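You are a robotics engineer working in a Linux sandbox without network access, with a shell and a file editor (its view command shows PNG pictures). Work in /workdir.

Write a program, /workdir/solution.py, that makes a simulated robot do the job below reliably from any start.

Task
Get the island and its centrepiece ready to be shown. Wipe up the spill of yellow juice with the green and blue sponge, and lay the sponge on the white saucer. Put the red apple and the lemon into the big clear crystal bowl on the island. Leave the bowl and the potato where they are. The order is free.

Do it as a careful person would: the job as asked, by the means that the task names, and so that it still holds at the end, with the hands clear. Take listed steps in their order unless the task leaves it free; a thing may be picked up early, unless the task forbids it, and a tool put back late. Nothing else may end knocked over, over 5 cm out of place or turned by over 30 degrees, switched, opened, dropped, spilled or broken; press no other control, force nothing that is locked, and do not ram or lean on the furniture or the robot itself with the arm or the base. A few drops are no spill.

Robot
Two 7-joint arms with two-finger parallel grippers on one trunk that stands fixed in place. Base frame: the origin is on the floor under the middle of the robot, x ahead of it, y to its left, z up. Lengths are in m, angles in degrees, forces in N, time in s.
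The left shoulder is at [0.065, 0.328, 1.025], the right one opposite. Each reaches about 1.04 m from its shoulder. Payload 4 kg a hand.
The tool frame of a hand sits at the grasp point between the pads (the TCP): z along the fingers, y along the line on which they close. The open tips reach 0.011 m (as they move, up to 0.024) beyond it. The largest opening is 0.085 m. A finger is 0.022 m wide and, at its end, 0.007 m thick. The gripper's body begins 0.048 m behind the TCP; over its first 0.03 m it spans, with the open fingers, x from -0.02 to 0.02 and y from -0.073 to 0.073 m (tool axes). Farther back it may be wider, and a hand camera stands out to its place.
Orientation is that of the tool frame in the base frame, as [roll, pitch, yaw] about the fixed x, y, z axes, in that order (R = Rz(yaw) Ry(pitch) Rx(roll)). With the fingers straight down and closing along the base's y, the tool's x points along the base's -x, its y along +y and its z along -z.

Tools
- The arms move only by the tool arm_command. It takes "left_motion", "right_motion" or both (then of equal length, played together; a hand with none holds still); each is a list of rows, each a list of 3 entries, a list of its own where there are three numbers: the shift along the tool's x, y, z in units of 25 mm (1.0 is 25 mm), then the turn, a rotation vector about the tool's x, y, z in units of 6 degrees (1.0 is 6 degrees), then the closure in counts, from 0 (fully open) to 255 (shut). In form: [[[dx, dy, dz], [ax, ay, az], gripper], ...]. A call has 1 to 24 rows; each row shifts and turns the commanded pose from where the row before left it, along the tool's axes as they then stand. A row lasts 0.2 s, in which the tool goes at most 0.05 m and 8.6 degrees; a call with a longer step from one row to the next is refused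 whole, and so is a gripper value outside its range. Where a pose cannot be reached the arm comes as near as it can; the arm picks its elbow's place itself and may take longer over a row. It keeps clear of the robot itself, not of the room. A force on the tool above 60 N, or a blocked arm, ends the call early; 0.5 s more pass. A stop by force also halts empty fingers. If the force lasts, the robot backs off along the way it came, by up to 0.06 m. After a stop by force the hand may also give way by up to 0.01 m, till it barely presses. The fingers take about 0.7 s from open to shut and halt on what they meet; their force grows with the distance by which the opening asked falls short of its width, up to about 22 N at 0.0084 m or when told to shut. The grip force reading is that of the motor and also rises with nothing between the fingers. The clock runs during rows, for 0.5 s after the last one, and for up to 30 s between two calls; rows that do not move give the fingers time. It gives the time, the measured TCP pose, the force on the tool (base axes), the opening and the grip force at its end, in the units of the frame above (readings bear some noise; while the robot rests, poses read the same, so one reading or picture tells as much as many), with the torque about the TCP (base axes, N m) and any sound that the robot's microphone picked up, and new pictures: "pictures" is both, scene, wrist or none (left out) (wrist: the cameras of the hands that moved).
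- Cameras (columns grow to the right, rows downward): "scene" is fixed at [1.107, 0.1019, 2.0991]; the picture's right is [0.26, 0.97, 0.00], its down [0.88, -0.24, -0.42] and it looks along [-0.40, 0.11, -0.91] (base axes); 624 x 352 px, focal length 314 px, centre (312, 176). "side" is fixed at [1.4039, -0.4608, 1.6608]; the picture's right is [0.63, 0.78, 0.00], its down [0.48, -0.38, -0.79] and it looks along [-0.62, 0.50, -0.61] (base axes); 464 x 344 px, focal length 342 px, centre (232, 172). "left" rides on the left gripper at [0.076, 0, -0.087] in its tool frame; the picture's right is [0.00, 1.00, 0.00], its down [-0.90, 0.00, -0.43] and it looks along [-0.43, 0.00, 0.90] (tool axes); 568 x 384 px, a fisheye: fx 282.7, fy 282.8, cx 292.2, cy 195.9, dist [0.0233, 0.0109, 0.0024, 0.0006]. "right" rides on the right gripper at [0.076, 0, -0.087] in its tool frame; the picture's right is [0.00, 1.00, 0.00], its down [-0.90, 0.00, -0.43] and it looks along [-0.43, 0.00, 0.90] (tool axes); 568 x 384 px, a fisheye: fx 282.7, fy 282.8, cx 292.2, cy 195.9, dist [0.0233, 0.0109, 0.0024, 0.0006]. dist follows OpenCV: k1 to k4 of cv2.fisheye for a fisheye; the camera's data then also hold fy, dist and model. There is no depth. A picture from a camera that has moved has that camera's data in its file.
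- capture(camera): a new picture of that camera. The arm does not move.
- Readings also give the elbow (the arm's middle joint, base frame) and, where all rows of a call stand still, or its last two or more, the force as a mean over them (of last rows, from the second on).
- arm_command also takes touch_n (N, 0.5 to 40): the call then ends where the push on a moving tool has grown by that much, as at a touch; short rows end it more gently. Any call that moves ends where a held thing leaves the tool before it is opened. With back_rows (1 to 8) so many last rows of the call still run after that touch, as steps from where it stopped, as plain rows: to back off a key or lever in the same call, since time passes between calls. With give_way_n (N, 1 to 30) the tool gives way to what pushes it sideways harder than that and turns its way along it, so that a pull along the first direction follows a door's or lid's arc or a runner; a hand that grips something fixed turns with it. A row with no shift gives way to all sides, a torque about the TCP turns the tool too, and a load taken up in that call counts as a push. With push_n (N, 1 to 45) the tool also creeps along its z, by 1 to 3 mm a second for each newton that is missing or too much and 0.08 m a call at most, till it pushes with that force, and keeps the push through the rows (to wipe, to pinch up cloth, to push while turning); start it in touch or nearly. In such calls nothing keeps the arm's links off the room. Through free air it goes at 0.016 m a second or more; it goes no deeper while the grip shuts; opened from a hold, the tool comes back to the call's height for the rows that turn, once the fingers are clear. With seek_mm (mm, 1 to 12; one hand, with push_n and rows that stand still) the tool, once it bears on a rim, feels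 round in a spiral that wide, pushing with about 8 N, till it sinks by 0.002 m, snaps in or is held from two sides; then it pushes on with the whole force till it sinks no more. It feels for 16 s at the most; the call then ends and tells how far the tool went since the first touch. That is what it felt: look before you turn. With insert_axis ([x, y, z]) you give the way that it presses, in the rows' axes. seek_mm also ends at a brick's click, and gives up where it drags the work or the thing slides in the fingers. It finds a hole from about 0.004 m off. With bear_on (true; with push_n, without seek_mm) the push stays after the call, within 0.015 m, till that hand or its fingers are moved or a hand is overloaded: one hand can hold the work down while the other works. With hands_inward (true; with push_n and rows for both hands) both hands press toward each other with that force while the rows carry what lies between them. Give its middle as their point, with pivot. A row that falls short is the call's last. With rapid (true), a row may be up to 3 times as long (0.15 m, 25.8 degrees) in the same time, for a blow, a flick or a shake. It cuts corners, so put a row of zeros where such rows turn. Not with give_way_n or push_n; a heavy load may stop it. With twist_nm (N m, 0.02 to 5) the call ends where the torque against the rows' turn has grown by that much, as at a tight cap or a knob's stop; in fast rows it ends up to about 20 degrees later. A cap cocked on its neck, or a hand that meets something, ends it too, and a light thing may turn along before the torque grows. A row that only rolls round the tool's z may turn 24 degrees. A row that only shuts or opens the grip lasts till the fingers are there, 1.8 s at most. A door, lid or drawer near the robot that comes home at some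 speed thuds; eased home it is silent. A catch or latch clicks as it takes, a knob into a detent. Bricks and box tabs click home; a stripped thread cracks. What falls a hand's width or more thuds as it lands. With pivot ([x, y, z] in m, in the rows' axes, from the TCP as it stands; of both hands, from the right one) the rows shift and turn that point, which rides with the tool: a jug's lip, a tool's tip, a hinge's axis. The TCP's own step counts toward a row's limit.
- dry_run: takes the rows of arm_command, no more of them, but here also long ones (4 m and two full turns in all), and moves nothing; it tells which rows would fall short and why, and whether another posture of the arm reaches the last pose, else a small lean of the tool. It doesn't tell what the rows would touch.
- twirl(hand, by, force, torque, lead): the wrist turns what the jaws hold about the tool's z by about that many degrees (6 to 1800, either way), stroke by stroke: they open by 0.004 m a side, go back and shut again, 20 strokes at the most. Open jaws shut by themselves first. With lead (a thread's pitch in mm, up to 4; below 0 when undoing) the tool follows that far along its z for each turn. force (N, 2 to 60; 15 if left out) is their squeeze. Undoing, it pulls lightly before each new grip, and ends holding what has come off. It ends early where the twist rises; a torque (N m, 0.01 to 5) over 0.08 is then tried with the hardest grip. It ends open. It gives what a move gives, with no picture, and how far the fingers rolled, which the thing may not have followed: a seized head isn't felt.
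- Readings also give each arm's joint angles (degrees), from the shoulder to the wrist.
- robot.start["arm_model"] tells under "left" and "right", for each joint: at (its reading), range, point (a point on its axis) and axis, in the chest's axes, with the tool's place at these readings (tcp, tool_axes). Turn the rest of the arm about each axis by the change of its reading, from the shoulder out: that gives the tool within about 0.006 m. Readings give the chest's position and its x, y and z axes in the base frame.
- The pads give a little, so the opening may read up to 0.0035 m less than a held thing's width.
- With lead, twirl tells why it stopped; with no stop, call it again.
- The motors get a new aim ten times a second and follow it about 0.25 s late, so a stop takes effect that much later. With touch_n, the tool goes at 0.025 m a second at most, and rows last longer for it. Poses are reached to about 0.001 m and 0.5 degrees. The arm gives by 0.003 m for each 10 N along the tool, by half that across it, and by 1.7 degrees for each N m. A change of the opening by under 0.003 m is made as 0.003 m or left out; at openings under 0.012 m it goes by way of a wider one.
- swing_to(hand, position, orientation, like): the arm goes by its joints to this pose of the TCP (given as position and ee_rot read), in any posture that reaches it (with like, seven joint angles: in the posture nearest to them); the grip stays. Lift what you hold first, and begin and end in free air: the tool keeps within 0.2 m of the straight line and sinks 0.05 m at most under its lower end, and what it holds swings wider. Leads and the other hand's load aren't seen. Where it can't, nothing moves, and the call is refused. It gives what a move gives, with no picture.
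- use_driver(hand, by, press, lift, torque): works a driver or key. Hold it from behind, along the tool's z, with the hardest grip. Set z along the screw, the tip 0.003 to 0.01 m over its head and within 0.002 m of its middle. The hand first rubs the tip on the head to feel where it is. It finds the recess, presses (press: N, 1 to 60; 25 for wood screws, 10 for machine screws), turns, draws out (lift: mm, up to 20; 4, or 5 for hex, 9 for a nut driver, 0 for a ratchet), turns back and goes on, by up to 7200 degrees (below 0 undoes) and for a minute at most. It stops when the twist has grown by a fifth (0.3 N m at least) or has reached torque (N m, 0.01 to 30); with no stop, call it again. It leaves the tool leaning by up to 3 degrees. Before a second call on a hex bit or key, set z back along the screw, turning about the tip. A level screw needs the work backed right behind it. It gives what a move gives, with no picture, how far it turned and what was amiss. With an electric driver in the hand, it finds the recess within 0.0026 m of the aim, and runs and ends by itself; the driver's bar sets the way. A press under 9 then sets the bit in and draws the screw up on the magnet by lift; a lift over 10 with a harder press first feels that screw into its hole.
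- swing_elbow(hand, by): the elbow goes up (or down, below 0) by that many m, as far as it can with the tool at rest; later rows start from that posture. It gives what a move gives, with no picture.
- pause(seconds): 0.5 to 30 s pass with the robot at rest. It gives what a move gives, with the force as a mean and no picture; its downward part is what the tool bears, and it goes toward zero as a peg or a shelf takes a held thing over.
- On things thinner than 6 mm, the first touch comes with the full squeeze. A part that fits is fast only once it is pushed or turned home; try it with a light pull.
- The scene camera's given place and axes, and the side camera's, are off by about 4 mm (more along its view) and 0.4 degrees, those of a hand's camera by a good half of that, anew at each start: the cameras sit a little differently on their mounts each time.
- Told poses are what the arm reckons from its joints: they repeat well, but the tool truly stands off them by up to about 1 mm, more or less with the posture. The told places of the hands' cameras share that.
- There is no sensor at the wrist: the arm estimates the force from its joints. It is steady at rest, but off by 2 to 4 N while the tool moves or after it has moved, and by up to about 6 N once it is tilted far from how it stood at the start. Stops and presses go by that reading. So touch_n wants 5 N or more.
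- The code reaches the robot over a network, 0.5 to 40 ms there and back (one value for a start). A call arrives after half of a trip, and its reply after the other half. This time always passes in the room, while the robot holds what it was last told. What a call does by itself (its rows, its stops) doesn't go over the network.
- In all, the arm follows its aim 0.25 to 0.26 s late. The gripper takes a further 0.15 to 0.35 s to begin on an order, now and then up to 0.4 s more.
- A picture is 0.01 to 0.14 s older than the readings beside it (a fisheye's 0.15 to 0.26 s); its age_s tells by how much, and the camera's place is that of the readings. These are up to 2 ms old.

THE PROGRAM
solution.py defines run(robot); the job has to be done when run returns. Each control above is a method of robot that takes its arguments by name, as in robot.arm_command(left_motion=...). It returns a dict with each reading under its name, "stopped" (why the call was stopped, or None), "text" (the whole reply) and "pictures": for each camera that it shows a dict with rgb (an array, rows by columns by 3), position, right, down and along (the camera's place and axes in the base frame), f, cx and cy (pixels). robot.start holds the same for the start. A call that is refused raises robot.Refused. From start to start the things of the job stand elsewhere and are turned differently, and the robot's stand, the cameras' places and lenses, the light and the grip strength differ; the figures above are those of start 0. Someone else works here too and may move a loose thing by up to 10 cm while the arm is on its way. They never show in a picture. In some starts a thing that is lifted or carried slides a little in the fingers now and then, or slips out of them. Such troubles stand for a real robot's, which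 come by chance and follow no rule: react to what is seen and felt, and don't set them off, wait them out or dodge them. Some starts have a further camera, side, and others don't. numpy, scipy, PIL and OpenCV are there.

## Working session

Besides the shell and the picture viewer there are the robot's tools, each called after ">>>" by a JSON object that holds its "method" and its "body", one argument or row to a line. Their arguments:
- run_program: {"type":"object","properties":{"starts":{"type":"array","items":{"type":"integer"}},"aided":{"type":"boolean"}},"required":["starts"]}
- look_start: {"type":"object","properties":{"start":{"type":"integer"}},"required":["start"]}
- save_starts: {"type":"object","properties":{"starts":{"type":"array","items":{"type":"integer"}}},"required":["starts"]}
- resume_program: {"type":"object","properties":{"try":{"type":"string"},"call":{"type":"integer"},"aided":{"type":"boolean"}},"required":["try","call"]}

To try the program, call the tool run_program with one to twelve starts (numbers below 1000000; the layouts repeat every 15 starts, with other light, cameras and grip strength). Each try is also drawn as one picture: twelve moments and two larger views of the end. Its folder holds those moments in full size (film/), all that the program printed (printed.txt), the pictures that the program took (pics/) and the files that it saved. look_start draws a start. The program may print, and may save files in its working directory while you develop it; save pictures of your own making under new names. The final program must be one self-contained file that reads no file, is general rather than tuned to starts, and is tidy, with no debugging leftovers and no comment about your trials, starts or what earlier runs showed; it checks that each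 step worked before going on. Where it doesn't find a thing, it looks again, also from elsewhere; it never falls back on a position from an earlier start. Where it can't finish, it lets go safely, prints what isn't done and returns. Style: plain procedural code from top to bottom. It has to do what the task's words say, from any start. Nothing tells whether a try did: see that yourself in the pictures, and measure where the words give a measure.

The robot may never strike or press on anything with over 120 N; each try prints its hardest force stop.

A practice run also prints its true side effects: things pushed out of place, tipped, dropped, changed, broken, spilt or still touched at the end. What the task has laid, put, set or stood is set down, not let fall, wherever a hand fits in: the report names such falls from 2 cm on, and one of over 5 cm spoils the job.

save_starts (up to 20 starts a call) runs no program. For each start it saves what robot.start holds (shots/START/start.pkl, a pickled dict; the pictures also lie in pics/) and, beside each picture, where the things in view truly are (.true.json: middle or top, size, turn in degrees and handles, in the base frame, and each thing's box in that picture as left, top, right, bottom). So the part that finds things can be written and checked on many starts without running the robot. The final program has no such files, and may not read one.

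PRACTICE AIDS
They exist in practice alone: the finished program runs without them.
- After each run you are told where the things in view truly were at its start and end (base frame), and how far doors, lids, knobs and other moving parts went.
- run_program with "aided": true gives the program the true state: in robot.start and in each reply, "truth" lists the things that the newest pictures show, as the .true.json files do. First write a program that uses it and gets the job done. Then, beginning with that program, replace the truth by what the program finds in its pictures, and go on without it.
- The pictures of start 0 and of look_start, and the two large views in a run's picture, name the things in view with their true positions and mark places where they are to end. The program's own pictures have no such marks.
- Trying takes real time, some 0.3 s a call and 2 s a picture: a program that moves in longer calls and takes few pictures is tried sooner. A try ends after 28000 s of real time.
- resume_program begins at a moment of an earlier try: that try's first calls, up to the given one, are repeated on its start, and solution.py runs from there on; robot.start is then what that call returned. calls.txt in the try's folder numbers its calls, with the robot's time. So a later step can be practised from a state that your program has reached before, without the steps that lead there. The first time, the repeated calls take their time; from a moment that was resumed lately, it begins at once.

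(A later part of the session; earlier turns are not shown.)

```bash
cd /workdir; cat dev/p2_motion.py; cat dev/dbg.py; cat dev/build.sh; cat dev/lg.sh
```

```text
# ---------------------------------------------------------------- poses and reach
# A pose is (x, y, z, yaw, lean, tilt). With no lean or tilt the fingers point down and the hand's
# camera stands out toward the yaw. Tilt swings the fingertips that way, lean swings them sideways.

def attitude(pose):
    return turn(UP, pose[3]) @ turn((1, 0, 0), pose[4]) @ turn((0, -1, 0), pose[5]) * (1, -1, -1)


def outward(hand, place):
    return bearing(place[:2] - SHOULDER[hand][:2])


def distance_out(hand, place):
    return norm(place[:2] - SHOULDER[hand][:2])


def make_pose(hand, place, yaw, lean=0.0, tilt=0.0):
    """A pose whose yaw is counted so that the wrist is not wound up."""
    ahead = outward(hand, place)
    return np.r_[place, ahead + wrap(yaw - ahead), lean, tilt]


def pose_round(hand, direction, distance, height, tilt=0.0):
    """The pose at this direction and distance from the shoulder, facing away from it."""
    return np.r_[above(SHOULDER[hand] + distance * heading(direction), height), direction, 0.0, tilt]


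def current_pose(job, hand):
    place, rotation = tool_pose(job["reading"], hand)
    yaw, lean, pitch = Rotation.from_matrix(rotation * (1, -1, -1)).as_euler("ZXY", degrees=True)
    return make_pose(hand, place, yaw, lean, -pitch)


def moved(pose, shift):
    return np.r_[pose[:3] + shift, pose[3:]]


def shoulder_to_wrist(hand, pose):
    return pose[:3] - WRIST_TO_TCP * attitude(pose)[:, 2] - SHOULDER[hand]


def reachable(hand, pose):
    """Whether the arm gets there with its elbow up, its wrist not overbent and clear of the trunk."""
    arm = shoulder_to_wrist(hand, pose)
    length, way = norm(arm), unit(arm)
    if not 0.26 < length <= REACH or norm(arm[:2]) < 0.1 or norm((SHOULDER[hand] + arm)[:2]) < 0.15:
        return False
    along = (UPPER_ARM ** 2 - FOREARM ** 2 + length ** 2) / (2 * length)
    elbow = along * way + np.sqrt(UPPER_ARM ** 2 - along ** 2) * unit(UP - way * way[2])
    return unit(arm - elbow) @ attitude(pose)[:, 2] > np.cos(np.radians(113))


def pulled_in(hand, pose):
    """The pose, drawn toward the shoulder until the arm reaches it."""
    while not reachable(hand, pose) and norm(shoulder_to_wrist(hand, pose)[:2]) > 0.3:
        pose = moved(pose, -0.003 * heading(bearing(shoulder_to_wrist(hand, pose))))
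    return pose


def raised(hand, pose, by):
    """A pose this much higher; a tilted hand also stands back a little."""
    way = UP - attitude(pose)[:, 2]
    return pulled_in(hand, moved(pose, by * way / way[2]))


def obstacles(job, but=()):
    """A search tree of points on all the things that stand on the island, but the named ones."""
    clouds = [np.zeros((1, 3))]
    for name, thing in job["things"].items():
        if name in but:
            continue
        if name == "bowl":
            clouds.append(bowl_wall(thing, 5))
        elif name == "saucer":
            clouds += [above(thing["place"], SAUCER_HEIGHT) + share * SAUCER_RADIUS * heading(np.arange(0, 360, 10))
                       for share in (0.3, 0.65, 1)]
        else:
            clouds.append(thing["place"] + surface(name, thing["half"]) @ turn(UP, thing["yaw"]).T)
    return cKDTree(np.vstack(clouds))


def gaps(tree, pose, balls=HAND):
    """How far each ball of the hand keeps from the tree's points."""
    return tree.query(pose[:3] + balls[:, :3] @ attitude(pose).T)[0] - balls[:, 3]


def crowding(tree, poses, balls=HAND):
    """A cost that is nil while these poses keep well clear, and steep once they touch something."""
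    least = min(gaps(tree, pose, balls).min() for pose in poses)
    return 60 * max(0, 0.025 - least) + 1500 * max(0, 0.004 - least)


# ---------------------------------------------------------------- moving

def move(job, hand, poses, stride=0.03, **options):
    """Go straight from pose to pose. Tells whether the hand got to the last one."""
    path = [current_pose(job, hand)]
    for pose in poses:
        change = pose - path[-1]
        steps = int(max(norm(change[:3]) / stride, abs(change[3:]).sum() / 8)) + 1
        path.extend(np.linspace(path[-1], pose, steps + 1)[1:])
    rows = []
    for start, end in zip(path, path[1:] + path[-1:]):
        shift = (end - start)[:3] @ attitude(start)
        twist = Rotation.from_matrix(attitude(start).T @ attitude(end)).as_rotvec(degrees=True)
        rows.append([(shift / 0.025).tolist(), (twist / 6).tolist(), job["closure"][hand]])
    for first in range(0, len(rows), 24):
        job["reading"] = job["robot"].arm_command(**{hand + "_motion": rows[first:first + 24]}, **options)
        if job["reading"]["stopped"]:
            return False
    miss = current_pose(job, hand) - path[-1]
    return norm(miss[:3]) < 0.01 and abs(wrap(miss[3:])).max() < 5


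def set_opening(job, hand, opening):
    job["closure"][hand] = int(np.clip(round(255 * (1 - opening / FULL_OPENING)), 0, 255))
    rows = [[[0, 0, 0], [0, 0, 0], job["closure"][hand]]] * 2
    job["reading"] = job["robot"].arm_command(**{hand + "_motion": rows})


def route(job, hand, goal):
    """Poses that rise, swing round the shoulder short of the bowl, and come down on the goal."""
    ends = [current_pose(job, hand), goal]
    ends = [moved(pose, max(0, TOP + TRAVEL_HEIGHT - pose[2]) * UP) for pose in ends]
    directions = [outward(hand, pose) for pose in ends]
    distances = [distance_out(hand, pose) for pose in ends]
    if "bowl" in job["things"]:
        bowl = job["things"]["bowl"]["place"]
        if min(directions) - 20 < outward(hand, bowl) < max(directions) + 20:
            distances = np.minimum(distances, distance_out(hand, bowl) - 0.3)
    steps = int(abs(directions[1] - directions[0]) / 12) + 2
    arc = np.linspace(*ends, steps)
    arc[:, :2] = (SHOULDER[hand] + np.linspace(*distances, steps)[:, None]
                  * heading(np.linspace(*directions, steps)))[:, :2]
    return [pulled_in(hand, pose) for pose in (ends[0], *arc, ends[1])] + [goal]


def unwind(job, hand, pose):
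    """Swing to a pose near the shoulder, in the elbow-up posture that leaves the joints the most room."""
    orientation = Rotation.from_matrix(attitude(pose)).as_euler("xyz", degrees=True)
    posture = [-SIDE[hand] * float(pose[3]), 9, 0, 80, 0, 90, 0]
    try:
        job["reading"] = job["robot"].swing_to(hand=hand, position=pose[:3].tolist(),
                                               orientation=orientation.tolist(), like=posture)
    except job["robot"].Refused as refusal:
        print(f"The {hand} arm keeps its posture: {refusal}")


def follow_route(job, hand, goal):
    """Go to the goal; an arm that has twisted itself up, or falls short, is unwound on the way."""
    stride = 0.03 if job["held"] else 0.04
    if abs(job["reading"][hand + "_joint angles"][2]) < 55:
        arrived = move(job, hand, route(job, hand, goal), stride)
        if arrived or job["reading"]["stopped"]:
            return arrived
    clear = pose_round(hand, outward(hand, current_pose(job, hand)), 0.38, 0.18)
    move(job, hand, route(job, hand, clear), stride)
    if job["reading"]["stopped"]:
        return False
    unwind(job, hand, clear)
    return move(job, hand, route(job, hand, goal), stride)


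def parking_pose(hand):
    return pose_round(hand, 80 * SIDE[hand], 0.38, 0.225)


def park(job, hand):
    """Take the arm out to the side, away from the cameras' view and from the other arm."""
    goal = parking_pose(hand)
    return norm(current_pose(job, hand)[:3] - goal[:3]) < 0.02 or follow_route(job, hand, goal)


def travel(job, hand, goal):
    return all(park(job, other) for other in SIDE if other != hand) and follow_route(job, hand, goal)


# ================= development only
import json as _json, time as _time
_LOG = open("calls.jsonl", "w"); _TXT = open("log.txt", "w"); _EV = []
def _p(*a): print(*a, file=_TXT, flush=True)
def _f(v):
    if isinstance(v, np.ndarray): return np.round(v, 4).tolist() if v.size < 9 else "arr%s" % (v.shape,)
    if isinstance(v, dict): return "job" if "robot" in v else "view" if "rgb" in v else {k: _f(x) for k, x in v.items() if k != "half"}
    if isinstance(v, (list, tuple)): return [_f(x) for x in v[:3]]
    if isinstance(v, (float, np.floating)): return round(float(v), 4)
    if isinstance(v, np.bool_): return bool(v)
    return "tree" if isinstance(v, cKDTree) else v
class _Proxy:
    def __init__(s, r): s.r = r; s.start = r.start; s.Refused = r.Refused; s.n = 0
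    def __getattr__(s, name):
        def call(**k):
            o = getattr(s.r, name)(**k); s.n += 1
            h = k.get("hand") or next((x for x in SIDE if x + "_motion" in k), None)
            _LOG.write(_json.dumps({"n": s.n, "call": name, **{a: b for a, b in o.items() if a.startswith(("left_", "right_"))}}, default=lambda a: a.tolist()) + "\n"); _LOG.flush()
            if h:
                rows = k.get(h + "_motion", [])
                _p("  #%d %s %s n%d g%s %s t%.1f" % (s.n, name[:5], h[0], len(rows), rows[-1][2] if rows else "", "T" if "touch_n" in k else "", o["time_s"]), _f(current_pose({"reading": o}, h).round(3)[:3]), _f(current_pose({"reading": o}, h).round(0)[3:]), "F", o[h + "_contact_force"], "w", o[h + "_gripper_width"], o[h + "_grasp_force"], "q", [round(a) for a in o[h + "_joint angles"]], "STOP " + o["stopped"][:150] if o["stopped"] else "")
            else:
                t = o.get("truth")
                t = t.get("things", t) if isinstance(t, dict) else t
                _p("  #%d %s %s" % (s.n, name, k.get("camera")), {x["name"][:3]: x.get("centre") for x in t} if t else "")
            return o
        return call
def _wrap(name):
    fn = globals()[name]
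    def inner(*a, **k):
        t = _time.process_time(); r = fn(*a, **k)
        if not (name == "sight" and r is None and a[2] in HALF and "dist" in a[1][0]):
            _p(("    " if name in ("sight", "fit_bowl") else "") + name, [x for x in a if isinstance(x, str)], "->", _f(r), "(%.1fs)" % (_time.process_time() - t))
        if name in ("handle", "set_aside", "wiping_poses"): _EV.append(name[0] if name != "handle" else a[1][0].upper() + ("" if r else "!"))
        return r
    globals()[name] = inner
for _n in "sight find_spill choose_grasp reach_round close_on pick_up set_down set_aside lowest_pose refit_bowl put_in_bowl wiping_poses wipe lay_on_saucer survey handle".split(): _wrap(_n)
_refit = refit_bowl
def refit_bowl(job, views):
    r = _refit(job, views); _p("    bowl now", _f(job["things"]["bowl"])); return r
_run = run
def run(robot):
    _run(_Proxy(robot)); print(len(robot.start["pictures"]), "cams", " ".join(_EV))
cd /workdir/dev; cat p1_vision.py p2_motion.py p3_task.py > sol.py; if [ "$1" = final ]; then cp sol.py ../solution.py; else cat sol.py dbg.py > ../solution.py; fi; python -c "import sol"; wc -l sol.py
# usage: lg.sh rundir [width]  compact log
sed -E "s/ q \[[^]]*\]//; s/'(cry|pot)': \[[^]]*\],? ?//g; s/'//g; s/, /,/g; s/ \([0-9.]+s\)//; s/stopped in row [0-9]+ \([a-z]+ hand\): //; s/the force on the tool changed.*/touch/; s/arm_c //; s/([^0-9])0\./\1./g" $1/log.txt | grep -v "sight \[potato" | cut -c1-${2:-150}
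```

```bash
cd /workdir; cat dev/p3_task.py
```

```text
# ---------------------------------------------------------------- keeping track of things

def look(job, camera):
    picture = job["robot"].capture(camera=camera)["pictures"][camera]
    return make_view(picture, job["reading"], job["mount"].get(camera, (0, 0, 0)))


def support(job, place):
    """The height of what a thing at this place lies on: the bowl's floor, the saucer or the island."""
    for name, radius, height in (("bowl", 0.085, BOWL_FLOOR), ("saucer", SAUCER_RADIUS, SAUCER_FLOOR)):
        if name in job["things"] and norm(job["things"][name]["place"][:2] - place[:2]) < radius:
            return height
    return 0.0


def sight(job, views, name):
    if name == "bowl":
        return find_bowl(views)
    if name == "saucer":
        return find_saucer(views, job["things"])
    for base in (BOWL_FLOOR, SAUCER_FLOOR, 0.0):
        sighting = find_thing(views, name, base)
        if sighting and support(job, sighting["place"]) >= base:
            return dict(sighting, base=base)
    return None


def observe(job, views, names):
    """Note where the views show these things, if that is news or surer. Gives the names of those seen."""
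    seen = set()
    for name in names:
        new, old = sight(job, views, name), job["things"].get(name)
        if new:
            seen.add(name)
            if (not old or new["doubt"] < 1.3 * old["doubt"]
                    or norm(new["place"][:2] - old["place"][:2]) > 5 * new["doubt"]):
                job["things"][name] = new
    return seen


def survey(job):
    """Look over the island with the arms out of the way, then search by hand for whatever is missing."""
    names = ("bowl", "saucer", "lemon", "apple", "sponge", "potato")
    for hand in SIDE:
        park(job, hand)
    views = [look(job, camera) for camera in job["fixed cameras"]]
    seen = observe(job, views, names)
    job["spill"] = job["spill"] or find_spill(views)
    for hand, (direction, tilt) in itertools.product(SIDE, ((45, 30), (0, 30), (-45, 30), (-45, 0), (20, 0))):
        if job["spill"] and all(name in seen or name == "potato" or is_done(job, name) for name in names):
            break
        travel(job, hand, pose_round(hand, direction * SIDE[hand], 0.3 + tilt / 150, 0.28, tilt))
        views = [look(job, hand)]
        seen |= observe(job, views, [name for name in names if name not in seen])
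        job["spill"] = job["spill"] or find_spill(views)


def is_done(job, name):
    things = job["things"]
    if name in ("sponge", "saucer"):
        return ("sponge" in things and "saucer" in things
                and norm(things["sponge"]["place"][:2] - things["saucer"]["place"][:2]) < 0.025)
    return name in ("lemon", "apple") and name in things and things[name]["base"] == BOWL_FLOOR


# ---------------------------------------------------------------- picking up and setting down

def nearer_hand(place):
    return min(SIDE, key=lambda hand: distance_out(hand, place))


def shortfall(job, name, hand, tilt):
    """A cost for taking the thing so that it could not be brought where it is needed without a new grip."""
    if name != "sponge":
        return 0 if hand == nearer_hand(job["things"]["bowl"]["place"]) else 8
    needs = [(job["things"]["saucer"]["place"], 0.0, 6), (job["things"]["saucer"]["place"], 0.03, 1)]
    if job["spill"] and not job["wiped"]:
        needs += [(job["spill"]["place"], beyond, 12) for beyond in (-0.07, 0.08)]
    return sum(cost for place, beyond, cost in needs if not reachable(
        hand, pose_round(hand, outward(hand, place), distance_out(hand, place) + beyond, 0.045, tilt)))


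def grasp_pose(hand, name, thing, yaw, lean, tilt):
    pose = make_pose(hand, thing["place"], yaw, lean, tilt)
    downward = abs(attitude(pose)[2])
    if name == "sponge":
        return moved(pose, (thing["half"][2] - 0.021 + downward @ (0.011, 0.03, 0.021)) * UP)
    return moved(pose, -0.002 * attitude(pose)[:, 2])


def choose_grasp(job, name, hands):
    """The hand and pose that best take the thing across its width, or None."""
    thing, tree, choices = job["things"][name], obstacles(job, [name]), []
    skews = range(-90, 90, 15) if name == "apple" else (-15, 0, 15)
    for hand, tilt in itertools.product(hands, range(0, 70, 5 if name == "sponge" else 15)):
        cost = shortfall(job, name, hand, tilt) + tilt / 50
        here = current_pose(job, hand)
        for skew, flip, lean in itertools.product(skews, (0, 180), (-12, 0, 12)):
            pose = grasp_pose(hand, name, thing, thing["yaw"] + flip + skew, lean, tilt)
            wound = abs(pose[3] - outward(hand, pose))
            if wound < 135 and reachable(hand, pose):
                awkward = (wound / 100) ** 2 + abs(lean) / 5 + (name != "apple") * abs(skew) / 8
                change = abs(pose - here)[3:].sum() / 100 if len(hands) == 1 else 0
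                choices.append((cost + awkward + change + crowding(tree, [pose]), hand, pose))
    return min(choices, key=lambda choice: choice[0])[1:] if choices else None


def reach_round(job, name, hand):
    """Bring the open fingers round the thing, looking afresh at each height on the way down."""
    heights = [0.05, 0.0]
    for _ in range(7):
        view = look(job, hand)
        observe(job, [view], [other for other in HALF if other != name and not is_done(job, other)])
        thing, earlier = sight(job, [view], name), job["things"][name]
        if not thing:
            return False
        job["things"][name] = thing
        drift = norm(thing["place"][:2] - earlier["place"][:2])
        if not heights and drift < 0.012:
            return True
        choice = choose_grasp(job, name, [hand])
        if not choice or thing["base"] == BOWL_FLOOR:
            return False
        pose = choice[1]
        if not heights or drift > 0.02 or abs(pose - current_pose(job, hand))[3:].max() > 20:
            heights = [0.05, 0.0]
            if not travel(job, hand, raised(hand, pose, 0.1)):
                return False
        elif not move(job, hand, [raised(hand, pose, heights.pop(0))], 0.015, touch_n=7):
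            heights = [0.05, 0.0]
            move(job, hand, [raised(hand, pose, 0.1)])
    return False


def still_holding(job):
    """Whether the thing is still between the fingers; if not, it is no longer counted as held."""
    held, reading = job["held"], job["reading"]
    if held and reading[held["hand"] + "_grasp_force"] < 1.5:
        job["held"] = None
    return job["held"] is not None


def close_on(job, name, hand):
    """Close in small steps until the grip is firm, so that nothing gets crushed."""
    thing, pose = job["things"][name], current_pose(job, hand)
    width = 2 * thing["half"][1]
    for opening in np.arange(width - (0.016 if name == "sponge" else 0.002), width - 0.024, -0.0034):
        set_opening(job, hand, opening)
        if job["reading"][hand + "_grasp_force"] >= GRIP_FORCE[name]:
            break
    points = (thing["place"] - pose[:3] + surface(name, thing["half"]) @ turn(UP, thing["yaw"]).T) @ attitude(pose)
    job["held"] = {"name": name, "hand": hand, "tilt": pose[5], "middle": points.mean(0) * (1, 0, 1),
                   "balls": np.vstack([HAND, np.c_[points, np.zeros(len(points))][::5]])}
    return still_holding(job)


def pick_up(job, name):
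    choice = choose_grasp(job, name, list(SIDE))
    if not choice:
        return False
    hand, pose = choice
    if job["closure"][hand]:
        set_opening(job, hand, FULL_OPENING)
    if not (travel(job, hand, raised(hand, pose, 0.1)) and reach_round(job, name, hand)):
        return False
    if not close_on(job, name, hand):
        set_opening(job, hand, FULL_OPENING)
    move(job, hand, [raised(hand, current_pose(job, hand), 0.06)], 0.015)
    return still_holding(job)


def holding_pose(held, place, height, yaw):
    """The pose that holds the thing level over this place, with its underside at this height."""
    pose = make_pose(held["hand"], above(place, height + HALF[held["name"]][2]), yaw, 0.0, held["tilt"])
    return moved(pose, -attitude(pose) @ held["middle"])


def laying_pose(job, place, height, yaw):
    """A clear pose within reach for laying the held thing there, as near to this yaw as may be, or None."""
    held = job["held"]
    tree = obstacles(job, [held["name"], "saucer"] if height else [held["name"]])
    choices = []
    for swing in range(-90, 91, 15):
        pose = holding_pose(held, place, height, outward(held["hand"], place) + swing)
        if reachable(held["hand"], pose):
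            choices.append((abs(wrap(pose[3] - yaw, 180)) / 90 + crowding(tree, [pose], held["balls"]), pose))
    return min(choices, key=lambda choice: choice[0])[1] if choices else None


def let_go(job):
    held, job["held"] = job["held"], None
    set_opening(job, held["hand"], 2 * HALF[held["name"]][1] + 0.011)


def set_down(job, pose):
    """Lower the held thing to this pose or until it touches, let go, draw back and see where it lies."""
    hand, name = job["held"]["hand"], job["held"]["name"]
    move(job, hand, [raised(hand, pose, 0.015), pose], 0.004, touch_n=5)
    let_go(job)
    move(job, hand, [raised(hand, pose, 0.12)], 0.015)
    return name in observe(job, [look(job, hand)], ("saucer", name))


def set_aside(job):
    """Lay the held thing on a free spot, where the hand that is to finish with it can take it well."""
    hand, name, things = job["held"]["hand"], job["held"]["name"], job["things"]
    taker = nearer_hand(things["saucer" if name == "sponge" else "bowl"]["place"])
    places = [thing["place"] for thing in things.values()]
    tree, choices = obstacles(job, [name]), []
    for (one, other), share in itertools.product(itertools.combinations(places, 2), np.linspace(0, 1, 9)):
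        spot = above(one + share * (other - one), 0.02)
        in_juice = job["spill"] and not job["wiped"] and norm(spot - job["spill"]["place"]) < 0.14
        pose = None if in_juice else laying_pose(job, spot, 0.0, outward(taker, spot))
        if pose is not None:
            cost = abs(distance_out(taker, spot) - 0.58) + 10 * max(0, 0.1 - tree.query(spot)[0])
            choices.append((cost, pose))
    pose = min(choices, key=lambda choice: choice[0])[1]
    travel(job, hand, raised(hand, pose, 0.04))
    set_down(job, pose)


# ---------------------------------------------------------------- the bowl

def lowest_pose(job, glass, least_gap):
    """The lowest pose in the bowl that is within reach and keeps the hand off the glass, or None."""
    held, bowl = job["held"], job["things"]["bowl"]["place"]
    others = [job["things"][name]["place"] for name in ("lemon", "apple") if is_done(job, name)]
    ahead = outward(held["hand"], bowl)
    scale = np.array([0.1, 0.1, 0.1, 30, 30, 30])

    def pose_of(trial):
        return np.r_[bowl, ahead, 0, 50] + scale * trial[:6]

    def slack(trial):
        pose = pose_of(trial)
        fruit = pose[:3] + attitude(pose) @ held["middle"]
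        return 10 * np.r_[gaps(glass, pose) - 0.1 * trial[6], REACH - norm(shoulder_to_wrist(held["hand"], pose)),
                          glass.query(fruit)[0] - 0.033, fruit[2] - TOP - BOWL_FLOOR - 0.035,
                          [norm(fruit - other) - 0.062 for other in others]]

    def cost(trial):
        return trial[2] - trial[6] + 0.002 * trial[:6] @ trial[:6]

    bounds = [(-0.6, 0.6)] * 2 + [(0.6, 2.5), (-1.5, 1.5), (-1.5, 1.5), (-1.2, 0.8), (10 * least_gap, 0.13)]
    fits = [minimize(cost, [0, 0, 1.7, -0.5 * lean, lean, 0.2, 0.1], method="SLSQP", bounds=bounds,
                     constraints={"type": "ineq", "fun": slack}, options={"maxiter": 60})
            for lean in np.linspace(-0.9, 0.9, 7)]
    fits = [fit for fit in fits if slack(fit.x).min() > -0.005]
    return pose_of(min(fits, key=lambda fit: fit.fun).x) if fits else None


def way_out(hand, glass, lowest):
    """Poses along the straight line out of the bowl that keeps farthest from the glass."""
    ways = []
    for slope, swing in itertools.product((0.2, 0.3, 0.4, 0.5), range(-45, 46, 15)):
        direction = UP - slope * heading(outward(hand, lowest) + swing)
        way = [moved(lowest, rise * direction) for rise in np.linspace(0, TOP + 0.31 - lowest[2], 12)]
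        for pose in way[1:]:
            while norm(shoulder_to_wrist(hand, pose)) > REACH and pose[5] < 85:
                pose[5] += 0.25
        ways.append((sum(np.exp(-gaps(glass, pose).min() / 0.004) for pose in way), way))
    return min(ways, key=lambda way: way[0])[1]


def refit_bowl(job, views):
    bowl = fit_bowl(views, job["things"]["bowl"]["place"], job["things"]["bowl"]["yaw"])
    if bowl["score"] > 0.06:
        job["things"]["bowl"] = bowl
    return bowl["score"] > 0.06


def put_in_bowl(job):
    """Carry the held fruit in over the bowl's near side, set it down inside and see that it stays."""
    hand, name, bowl = job["held"]["hand"], job["held"]["name"], job["things"]["bowl"]["place"]
    if hand != nearer_hand(bowl):
        return False
    before = pose_round(hand, outward(hand, bowl), distance_out(hand, bowl) - 0.27, 0.31, 55)
    if not (travel(job, hand, before) and still_holding(job)):
        return False
    views = [look(job, hand)]
    least_gap = 0.005
    for _ in range(4):
        if not refit_bowl(job, views[-2:]):
            break
        glass = cKDTree(bowl_wall(job["things"]["bowl"], 1))
        lowest = lowest_pose(job, glass, least_gap)
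        if lowest is None:
            break
        way = way_out(hand, glass, lowest)
        if not (move(job, hand, way[-1:], 0.02) and still_holding(job)):
            break
        if len(views) > 1:
            move(job, hand, way[::-1], 0.012, touch_n=6)
            height = current_pose(job, hand)[2]
            if still_holding(job) and height < lowest[2] + 0.025:
                let_go(job)
            move(job, hand, [pose for pose in way[:-1] if pose[2] > height] + way[-1:], 0.015)
            least_gap += 0.003
        views.append(look(job, hand))
        if not still_holding(job):
            observe(job, views[-1:], ("lemon", "apple"))
            break
    move(job, hand, [before])
    return is_done(job, name)


# ---------------------------------------------------------------- the spill and the saucer

def look_down_on(job, place):
    """A picture of this place from the hand that holds the sponge, taken past the sponge's front."""
    hand = job["held"]["hand"]
    for tilt in range(10, 65, 5):
        pose = make_pose(hand, above(place, 0), outward(hand, place), 0.0, tilt)
        forward, _, along = attitude(pose).T
        pose = moved(pose, -0.072 * forward + (0.15 + 0.072 * forward[2]) * along / along[2])
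        if norm(shoulder_to_wrist(hand, pose)) < REACH - 0.01:
            break
    travel(job, hand, pose)
    return look(job, hand)


def wiping_poses(job, points, press):
    """Overlapping lanes to and fro over the points, turned to keep clear of other things, or None."""
    held, middle = job["held"], points.mean(0)
    tree, choices = obstacles(job, ["sponge"]), []
    for swing, overrun in itertools.product(range(-90, 91, 15), (0.012, -0.02)):
        yaw = outward(held["hand"], middle) + swing
        axes = turn(UP, yaw)[:2, :2]
        low, high = ((points - middle) @ axes).min(0), ((points - middle) @ axes).max(0)
        length, width = np.maximum((high - low) / 2 + (overrun, overrun / 3 - 0.014), (0.02, 0.008))
        lanes = np.linspace(-width, width, int(2 * width / 0.03) + 2)
        spots = [((-1) ** index * end, lane) for index, lane in enumerate(lanes) for end in (length, -length)]
        poses = [holding_pose(held, middle + axes @ ((low + high) / 2 + spot), -press, yaw) for spot in spots]
        if all(reachable(held["hand"], pose) for pose in poses):
            choices.append((abs(swing) / 90 - 30 * overrun + crowding(tree, poses, held["balls"]), poses))
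    return min(choices, key=lambda choice: choice[0])[1] if choices else None


def wipe(job):
    """Wipe with the held sponge, and again where juice is left, until none shows."""
    hand, spill = job["held"]["hand"], job["spill"]
    view = look_down_on(job, spill["place"])
    spill = job["spill"] = find_spill([view], spill["place"]) or spill
    points = spill["points"]
    for press in (0.003, 0.004, 0.005, 0.006):
        poses = wiping_poses(job, points, press) if still_holding(job) else None
        if not (poses and travel(job, hand, raised(hand, poses[0], 0.025)) and still_holding(job)):
            return False
        move(job, hand, poses[:1], 0.005)
        move(job, hand, poses[1:], 0.015)
        move(job, hand, [raised(hand, current_pose(job, hand), 0.03)], 0.015)
        wet, shown = juice_map(look_down_on(job, spill["place"]))
        off = norm(MAP - spill["place"][:2])
        points = MAP[ndimage.binary_opening(wet) & (off < 0.09)]
        if not len(points):
            job["wiped"] = shown[off < 0.05].mean() > 0.8
            break
    return still_holding(job)


def lay_on_saucer(job):
    hand = job["held"]["hand"]
    if shortfall(dict(job, wiped=True), "sponge", hand, job["held"]["tilt"]) > 1:
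        return False
    seen = observe(job, [look_down_on(job, job["things"]["saucer"]["place"])], ["saucer"])
    for _ in range(3):
        place = job["things"]["saucer"]["place"]
        pose = laying_pose(job, place, SAUCER_FLOOR, outward(hand, place)) if seen and still_holding(job) else None
        if pose is None or not (travel(job, hand, raised(hand, pose, 0.07)) and still_holding(job)):
            return False
        observe(job, [look(job, hand)], ["saucer"])
        if norm(job["things"]["saucer"]["place"] - place) < 0.01:
            return set_down(job, pose) and is_done(job, "sponge")
    return False


# ---------------------------------------------------------------- the job

def needs_wiping(job):
    return job["spill"] is not None and not job["wiped"]


def waiting(job):
    """The things that still have to be handled, and that have been found together with their goal."""
    goals = {"lemon": "bowl", "apple": "bowl", "sponge": "saucer"}
    return [name for name, goal in goals.items() if {name, goal} <= set(job["things"]) and job["tries"][name] < 6
            and (not is_done(job, name) or name == "sponge" and needs_wiping(job))]


def handle(job, name):
    if not pick_up(job, name):
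        return False
    if name != "sponge":
        return put_in_bowl(job)
    return (not needs_wiping(job) or wipe(job)) and lay_on_saucer(job)


def run(robot):
    pictures = robot.start["pictures"]
    job = {"robot": robot, "reading": robot.start, "closure": dict.fromkeys(SIDE, 0), "held": None,
           "fixed cameras": [camera for camera in pictures if camera not in SIDE],
           "mount": {hand: mount_error(pictures[hand]) for hand in SIDE},
           "things": {}, "spill": None, "wiped": False, "tries": dict.fromkeys(GRIP_FORCE, 0)}
    for hand in SIDE:
        unwind(job, hand, parking_pose(hand))
    survey(job)
    while waiting(job):
        name = waiting(job)[0]
        job["tries"][name] += 1
        try:
            worked = handle(job, name)
        except robot.Refused as refusal:
            print(f"A move with the {name} was refused: {refusal}")
            worked = False
        if still_holding(job):
            set_aside(job)
        if not worked or not waiting(job):
            survey(job)
    for hand in SIDE:
        park(job, hand)

    goals = {"the lemon is not in the bowl": is_done(job, "lemon"),
             "the apple is not in the bowl": is_done(job, "apple"),
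             "the juice is not wiped up": job["wiped"],
             "the sponge is not on the saucer": is_done(job, "sponge")}
    undone = [words for words, reached in goals.items() if not reached]
    print("Not done: " + "; ".join(undone) + "." if undone else "The island is ready.")
```

```bash
cd /workdir; cat dev/rv.py; sh dev/lg.sh runs/010_start29 | head -120
```

```text
import json,glob,sys
from sol import *
def pic(f):
    c=json.load(open(f));c['rgb']=cv2.imread(f[:-4]+'png')[:,:,::-1].copy();c['position']=np.array(c['position']);return c
def index(run):
    run=glob.glob(f'/workdir/runs/{run}')[0];L=[json.loads(l) for l in open(run+'/calls.jsonl')]
    F=[f[:-3]+'json' for f in sorted(glob.glob(run+'/pics/*.png')) if '/000_' not in f]
    return run,L,dict(zip([r['n'] for r in L if r['call']=='capture'],F))
def view(run,n):
    run,L,F=index(run);f=F[n];cam=f[:-5].split('_')[-1]
    rd=[r for r in L if r['n']<=n and 'left_position' in r][-1]
    v=make_view(pic(f),rd,mount_error(pic(f'{run}/pics/000_{cam}.json')) if cam in SIDE else (0,0,0));v['reading']=rd;v['cam']=cam;return v
def bgr(v): return v['rgb'][:,:,::-1].copy()
def dots(im,v,P,c):
    for u in project(v,P): cv2.circle(im,tuple(np.clip(u,-999,999).astype(int)),1,c,-1)
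def sheet(ims,n,w=568):
    ims=[cv2.resize(i,(w,w*384//568),interpolation=cv2.INTER_AREA) for i in ims]
    while len(ims)%n: ims.append(ims[0]*0)
    cv2.imwrite('/workdir/dev/o.png',np.vstack([np.hstack(ims[i:i+n]) for i in range(0,len(ims),n)]))
  #1 swing l n0 g  t8.5 [.126,.704,1.15] [80.0,-.0,.0] F [.8,-1.2,-.1] w .0853 .1 
  #2 swing r n0 g  t17.9 [.126,-.704,1.15] [-80.0,-.0,-.0] F [-.6,1.3,1.6] w .0853 .0 
  #3 capture scene {spo: [.271,-.506,.941],sau: [.23,-.709,.935],app: [.51,-.084,.958],lem: [.234,-.199,.953]}
  #4 capture side {spo: [.271,-.506,.941],sau: [.23,-.709,.935],app: [.51,-.084,.958],lem: [.234,-.199,.953]}
    sight [bowl] -> {place: [.9568,-.3683,.925],yaw: 168.3616,score: .4168,doubt: .0074}
    sight [saucer] -> {place: [.244,-.708,.935],doubt: .0167}
    sight [lemon] -> {place: [.2371,-.1942,.9535],yaw: 119.6638,doubt: .0111,base: .0}
    sight [apple] -> {place: [.5128,-.0796,.9575],yaw: 44.8382,doubt: .0091,base: .0}
    sight [sponge] -> {place: [.2732,-.5062,.941],yaw: 93.751,doubt: .0118,base: .0}
find_spill [] -> {place: [.4029,-.4014,.925],points: arr(378,2)}
survey [] -> None
choose_grasp [lemon] -> [right,[.2371,-.1942,.9555,119.6638,.0,.0]]
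  #5 r n24 g0  t27.3 [.323,-.303,1.081] [66.0,-.0,-.0] F [-1.6,.2,.6] w .0853 .1 
  #6 r n11 g0  t30.0 [.239,-.194,1.056] [119.0,-.0,-.0] F [-.6,-1.2,1.4] w .0853 .0 
  #7 capture right {spo: [.271,-.506,.941],sau: [.23,-.709,.935],app: [.51,-.084,.958],lem: [.234,-.199,.953]}
    sight [apple] -> {place: [.5081,-.0862,.9575],yaw: 130.823,doubt: .0114,base: .0}
    sight [sponge] -> {place: [.2716,-.5061,.941],yaw: 98.4475,doubt: .0185,base: .0}
    sight [lemon] -> {place: [.2343,-.1946,.9535],yaw: 108.1245,doubt: .0029,base: .0}
choose_grasp [lemon] -> [right,[.2343,-.1946,.9555,108.1245,.0,.0]]
  #8 r n5 g0 T t33.1 [.234,-.195,1.005] [108.0,.0,.0] F [-1.5,.0,2.6] w .0853 .1 
  #9 capture right {spo: [.271,-.506,.941],sau: [.23,-.709,.935],app: [.51,-.084,.958],lem: [.234,-.199,.953]}
    sight [lemon] -> {place: [.2336,-.1946,.9535],yaw: 106.2319,doubt: .0023,base: .0}
choose_grasp [lemon] -> [right,[.2336,-.1946,.9555,106.2319,.0,.0]]
  #10 r n5 g0 T t36.0 [.234,-.195,.956] [106.0,.0,.0] F [-1.3,.4,1.7] w .0853 .0 
  #11 capture right {spo: [.271,-.506,.941],sau: [.23,-.709,.935],app: [.51,-.084,.958],lem: [.234,-.199,.953]}
    sight [lemon] -> {place: [.2332,-.1959,.9535],yaw: 105.2079,doubt: .0028,base: .0}
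reach_round [lemon,right] -> True
  #12 r n2 g87  t37.7 [.234,-.195,.956] [106.0,.0,.0] F [-1.6,.0,1.9] w .0568 1.9 
  #13 r n2 g97  t39.0 [.234,-.195,.956] [106.0,.0,.0] F [-1.8,-.1,3.0] w .0551 10.6 
close_on [lemon,right] -> True
  #14 r n6 g97  t40.8 [.234,-.195,1.016] [106.0,.0,.0] F [-1.1,.3,-2.2] w .0547 10.6 
pick_up [lemon] -> True
  #15 r n24 g97  t46.1 [.608,-.311,1.213] [11.0,.0,48.0] F [-1.3,1.3,-1.3] w .0547 10.5 
  #16 r n7 g97  t48.1 [.686,-.359,1.236] [-2.0,-.0,55.0] F [-2.6,.9,-.8] w .0547 10.2 
  #17 capture right {spo: [.271,-.506,.941],sau: [.23,-.709,.935],app: [.51,-.084,.958],lem: [.686,-.359,1.23],}
refit_bowl [] -> True
    bowl now {place: [.9516,-.3707,.925],yaw: 168.7284,score: .3117,doubt: .0051}
lowest_pose [] -> [.9823,-.3731,.9972,-4.1182,1.3687,44.2189]
  #18 r n14 g97  t52.7 [.936,-.359,1.235] [-4.0,1.0,56.0] F [-.1,.7,-1.2] w .0547 9.8 
  #19 capture right {spo: [.271,-.506,.941],sau: [.23,-.709,.935],app: [.51,-.084,.958],lem: [.936,-.359,1.228]}
refit_bowl [] -> True
    bowl now {place: [.9516,-.3706,.925],yaw: 168.8095,score: .1834,doubt: .0037}
lowest_pose [] -> [.9823,-.373,.9972,-4.0506,1.3681,44.2371]
  #20 r n2 g97  t54.7 [.937,-.358,1.235] [-4.0,2.0,55.0] F [-1.2,.3,-1.1] w .0547 10.6 
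  #21 r n24 g97 T t65.4 [.982,-.374,1.0] [-4.0,1.0,44.0] F [-1.2,.6,2.3] w .0547 8.8 STOP touch
  #22 r n2 g48  t66.8 [.982,-.374,1.0] [-4.0,1.0,44.0] F [-1.5,.9,2.6] w .0687 .0 
  #23 r n23 g48  t71.9 [.937,-.358,1.235] [-4.0,1.0,55.0] F [.0,.7,.1] w .0687 .1 
  #24 capture right {spo: [.271,-.506,.941],sau: [.23,-.709,.935],app: [.51,-.084,.958],lem: [.992,-.375,.99]}
    sight [lemon] -> {place: [.9959,-.3735,.9885],yaw: 166.6552,doubt: .0031,base: .035}
  #25 r n10 g48  t74.7 [.686,-.357,1.234] [-2.0,.0,55.0] F [-.4,1.0,-.2] w .0687 .1 
put_in_bowl [] -> True
handle [lemon] -> True
choose_grasp [apple] -> [right,[.5081,-.0862,.9595,25.823,.0,.0]]
  #26 r n2 g0  t76.3 [.686,-.357,1.235] [-2.0,.0,55.0] F [-.2,.9,-.3] w .0847 .0 
  #27 r n17 g0  t80.2 [.509,-.088,1.058] [26.0,-.0,.0] F [-1.5,-.5,.7] w .0847 .1 
  #28 capture right {spo: [.271,-.506,.941],sau: [.23,-.709,.935],app: [.51,-.084,.958],lem: [.992,-.375,.99]}
    sight [apple] -> {place: [.5109,-.0833,.9575],yaw: 40.5213,doubt: .0015,base: .0}
choose_grasp [apple] -> [right,[.5109,-.0833,.9595,25.5213,.0,.0]]
  #29 r n5 g0 T t83.3 [.51,-.084,1.01] [26.0,-.0,.0] F [-2.2,.6,2.9] w .0847 .0 
  #30 capture right {spo: [.271,-.506,.941],sau: [.23,-.709,.935],app: [.51,-.084,.958],lem: [.992,-.375,.99]}
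    sight [apple] -> {place: [.5106,-.0832,.9575],yaw: 5.3008,doubt: .0016,base: .0}
choose_grasp [apple] -> [right,[.5106,-.0832,.9595,20.3008,.0,.0]]
  #31 r n5 g0 T t86.2 [.511,-.082,.959] [20.0,-.0,-.0] F [-1.4,.5,3.5] w .0847 .1 
  #32 capture right {spo: [.271,-.506,.941],sau: [.23,-.709,.935],app: [.51,-.084,.958],lem: [.992,-.375,.99]}
    sight [apple] -> {place: [.5107,-.0832,.9575],yaw: 56.9327,doubt: .0035,base: .0}
reach_round [apple,right] -> True
  #33 r n2 g39  t87.7 [.511,-.083,.959] [20.0,-.0,-.0] F [-.9,.2,4.0] w .0731 4.0 
  #34 r n2 g49  t89.0 [.511,-.083,.96] [20.0,-.0,-.0] F [-.9,.8,4.1] w .0728 15.7 
close_on [apple,right] -> True
  #35 r n6 g49  t90.8 [.511,-.082,1.019] [20.0,-.0,-.0] F [-1.8,.1,-2.8] w .0728 16.1 
pick_up [apple] -> True
  #36 r n21 g49  t95.5 [.682,-.359,1.233] [-2.0,.0,55.0] F [-.2,.0,-1.7] w .0724 14.0 
  #37 capture right {spo: [.271,-.506,.941],sau: [.23,-.709,.935],app: [.683,-.359,1.23],lem: [.992,-.375,.99],}
refit_bowl [] -> True
    bowl now {place: [.9517,-.3703,.925],yaw: 168.7227,score: .3452,doubt: .0051}
lowest_pose [] -> [.9495,-.4052,1.0155,-.1583,-29.0763,37.2423]
  #38 r n13 g49  t100.7 [.908,-.391,1.236] [-1.0,-29.0,48.0] F [-.2,1.3,-.3] w .0711 11.0 
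  #39 capture right {spo: [.271,-.506,.941],sau: [.23,-.709,.935],app: [.905,-.395,1.227],lem: [.992,-.375,.99]}
refit_bowl [] -> True
    bowl now {place: [.9514,-.369,.925],yaw: 168.9862,score: .2259,doubt: .0037}
lowest_pose [] -> [.9586,-.3308,1.0144,-31.1209,33.6819,27.3922]
  #40 r n14 g49  t103.1 [.907,-.389,1.235] [-2.0,-27.0,48.0] F [-.6,1.2,-1.5] w .0711 11.2 
  #41 r n9 g49  t106.2 [.681,-.358,1.235] [-3.0,-.0,55.0] F [.0,.5,-.3] w .0711 10.7 
put_in_bowl [] -> False
handle [apple] -> False
  #42 r n14 g49  t110.1 [.636,-.439,.998] [-11.0,.0,-.0] F [-.6,.2,-.3] w .0711 11.3 
  #43 r n12 g49 T t113.0 [.635,-.44,.963] [-11.0,.0,-1.0] F [-1.7,-.8,.4] w .0711 11.1 STOP touch
  #44 r n2 g0  t115.0 [.635,-.44,.962] [-11.0,.0,-1.0] F [-1.6,.0,1.4] w .0853 .1 
  #45 r n9 g0  t117.4 [.635,-.44,1.079] [-11.0,.0,-.0] F [-1.5,.5,1.2] w .0853 .1 
  #46 capture right {spo: [.271,-.506,.941],sau: [.23,-.709,.935],app: [.625,-.438,.958],lem: [.992,-.375,.99],}
    sight [saucer] -> None
    sight [apple] -> {place: [.6261,-.4374,.9575],yaw: 163.3796,doubt: .0015,base: .0}
set_down [] -> True
set_aside [] -> None
  #47 r n23 g0  t123.0 [.125,-.702,1.15] [-80.0,-.0,.0] F [-.1,.6,1.8] w .0853 .0 
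  #48 capture scene {spo: [.271,-.506,.941],sau: [.23,-.709,.935],app: [.625,-.438,.958],lem: [.992,-.375,.99]}
  #49 capture side {spo: [.271,-.506,.941],sau: [.23,-.709,.935],app: [.625,-.438,.958],lem: [.992,-.375,.99]}
    sight [bowl] -> {place: [.9563,-.3675,.925],yaw: 168.0098,score: .4086,doubt: .0074}
    sight [saucer] -> {place: [.244,-.708,.935],doubt: .0167}
    sight [lemon] -> {place: [.9997,-.3683,.9885],yaw: 157.4737,doubt: .0071,base: .035}
    sight [apple] -> {place: [.6308,-.4331,.9575],yaw: -5.1503,doubt: .0092,base: .0}
    sight [sponge] -> {place: [.273,-.5063,.941],yaw: 94.3924,doubt: .0119,base: .0}
survey [] -> None
choose_grasp [apple] -> [right,[.6261,-.4374,.9595,-16.6204,.0,.0]]
  #50 r n23 g0  t131.1 [.627,-.437,1.062] [-17.0,.0,.0] F [-1.7,-.2,1.5] w .0853 .0 
  #51 capture right {spo: [.271,-.506,.941],sau: [.23,-.709,.935],app: [.625,-.438,.958],lem: [.992,-.375,.99],}
    sight [apple] -> {place: [.6258,-.4377,.9575],yaw: 74.025,doubt: .0014,base: .0}
choose_grasp [apple] -> [right,[.6258,-.4377,.9595,-15.975,.0,.0]]
  #52 r n5 g0 T t134.2 [.625,-.438,1.009] [-16.0,-.0,-.0] F [-.6,.2,2.7] w .0853 .1 
  #53 capture right {spo: [.271,-.506,.941],sau: [.23,-.709,.935],app: [.625,-.438,.958],lem: [.992,-.375,.99],}
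    sight [apple] -> {place: [.6253,-.4372,.9575],yaw: 65.7571,doubt: .0017,base: .0}
choose_grasp [apple] -> [right,[.6253,-.4372,.9595,-9.2429,.0,.0]]
  #54 r n5 g0 T t137.2 [.625,-.436,.959] [-9.0,.0,-.0] F [-2.2,-.7,2.4] w .0853 .1 
  #55 capture right {spo: [.271,-.506,.941],sau: [.23,-.709,.935],app: [.625,-.438,.958],lem: [.992,-.375,.99],}
    sight [apple] -> {place: [.6249,-.4378,.9575],yaw: 144.3932,doubt: .0032,base: .0}
reach_round [apple,right] -> True
  #56 r n2 g39  t138.8 [.625,-.437,.96] [-9.0,.0,-.0] F [-1.6,-.4,2.8] w .0724 .6 
  #57 r n2 g49  t140.2 [.625,-.437,.96] [-9.0,.0,-.0] F [-1.8,-.1,3.0] w .0711 10.7 
  #58 r n2 g59  t141.6 [.625,-.437,.96] [-9.0,.0,-.0] F [-1.1,.0,2.6] w .0707 22.0 
close_on [apple,right] -> True
```

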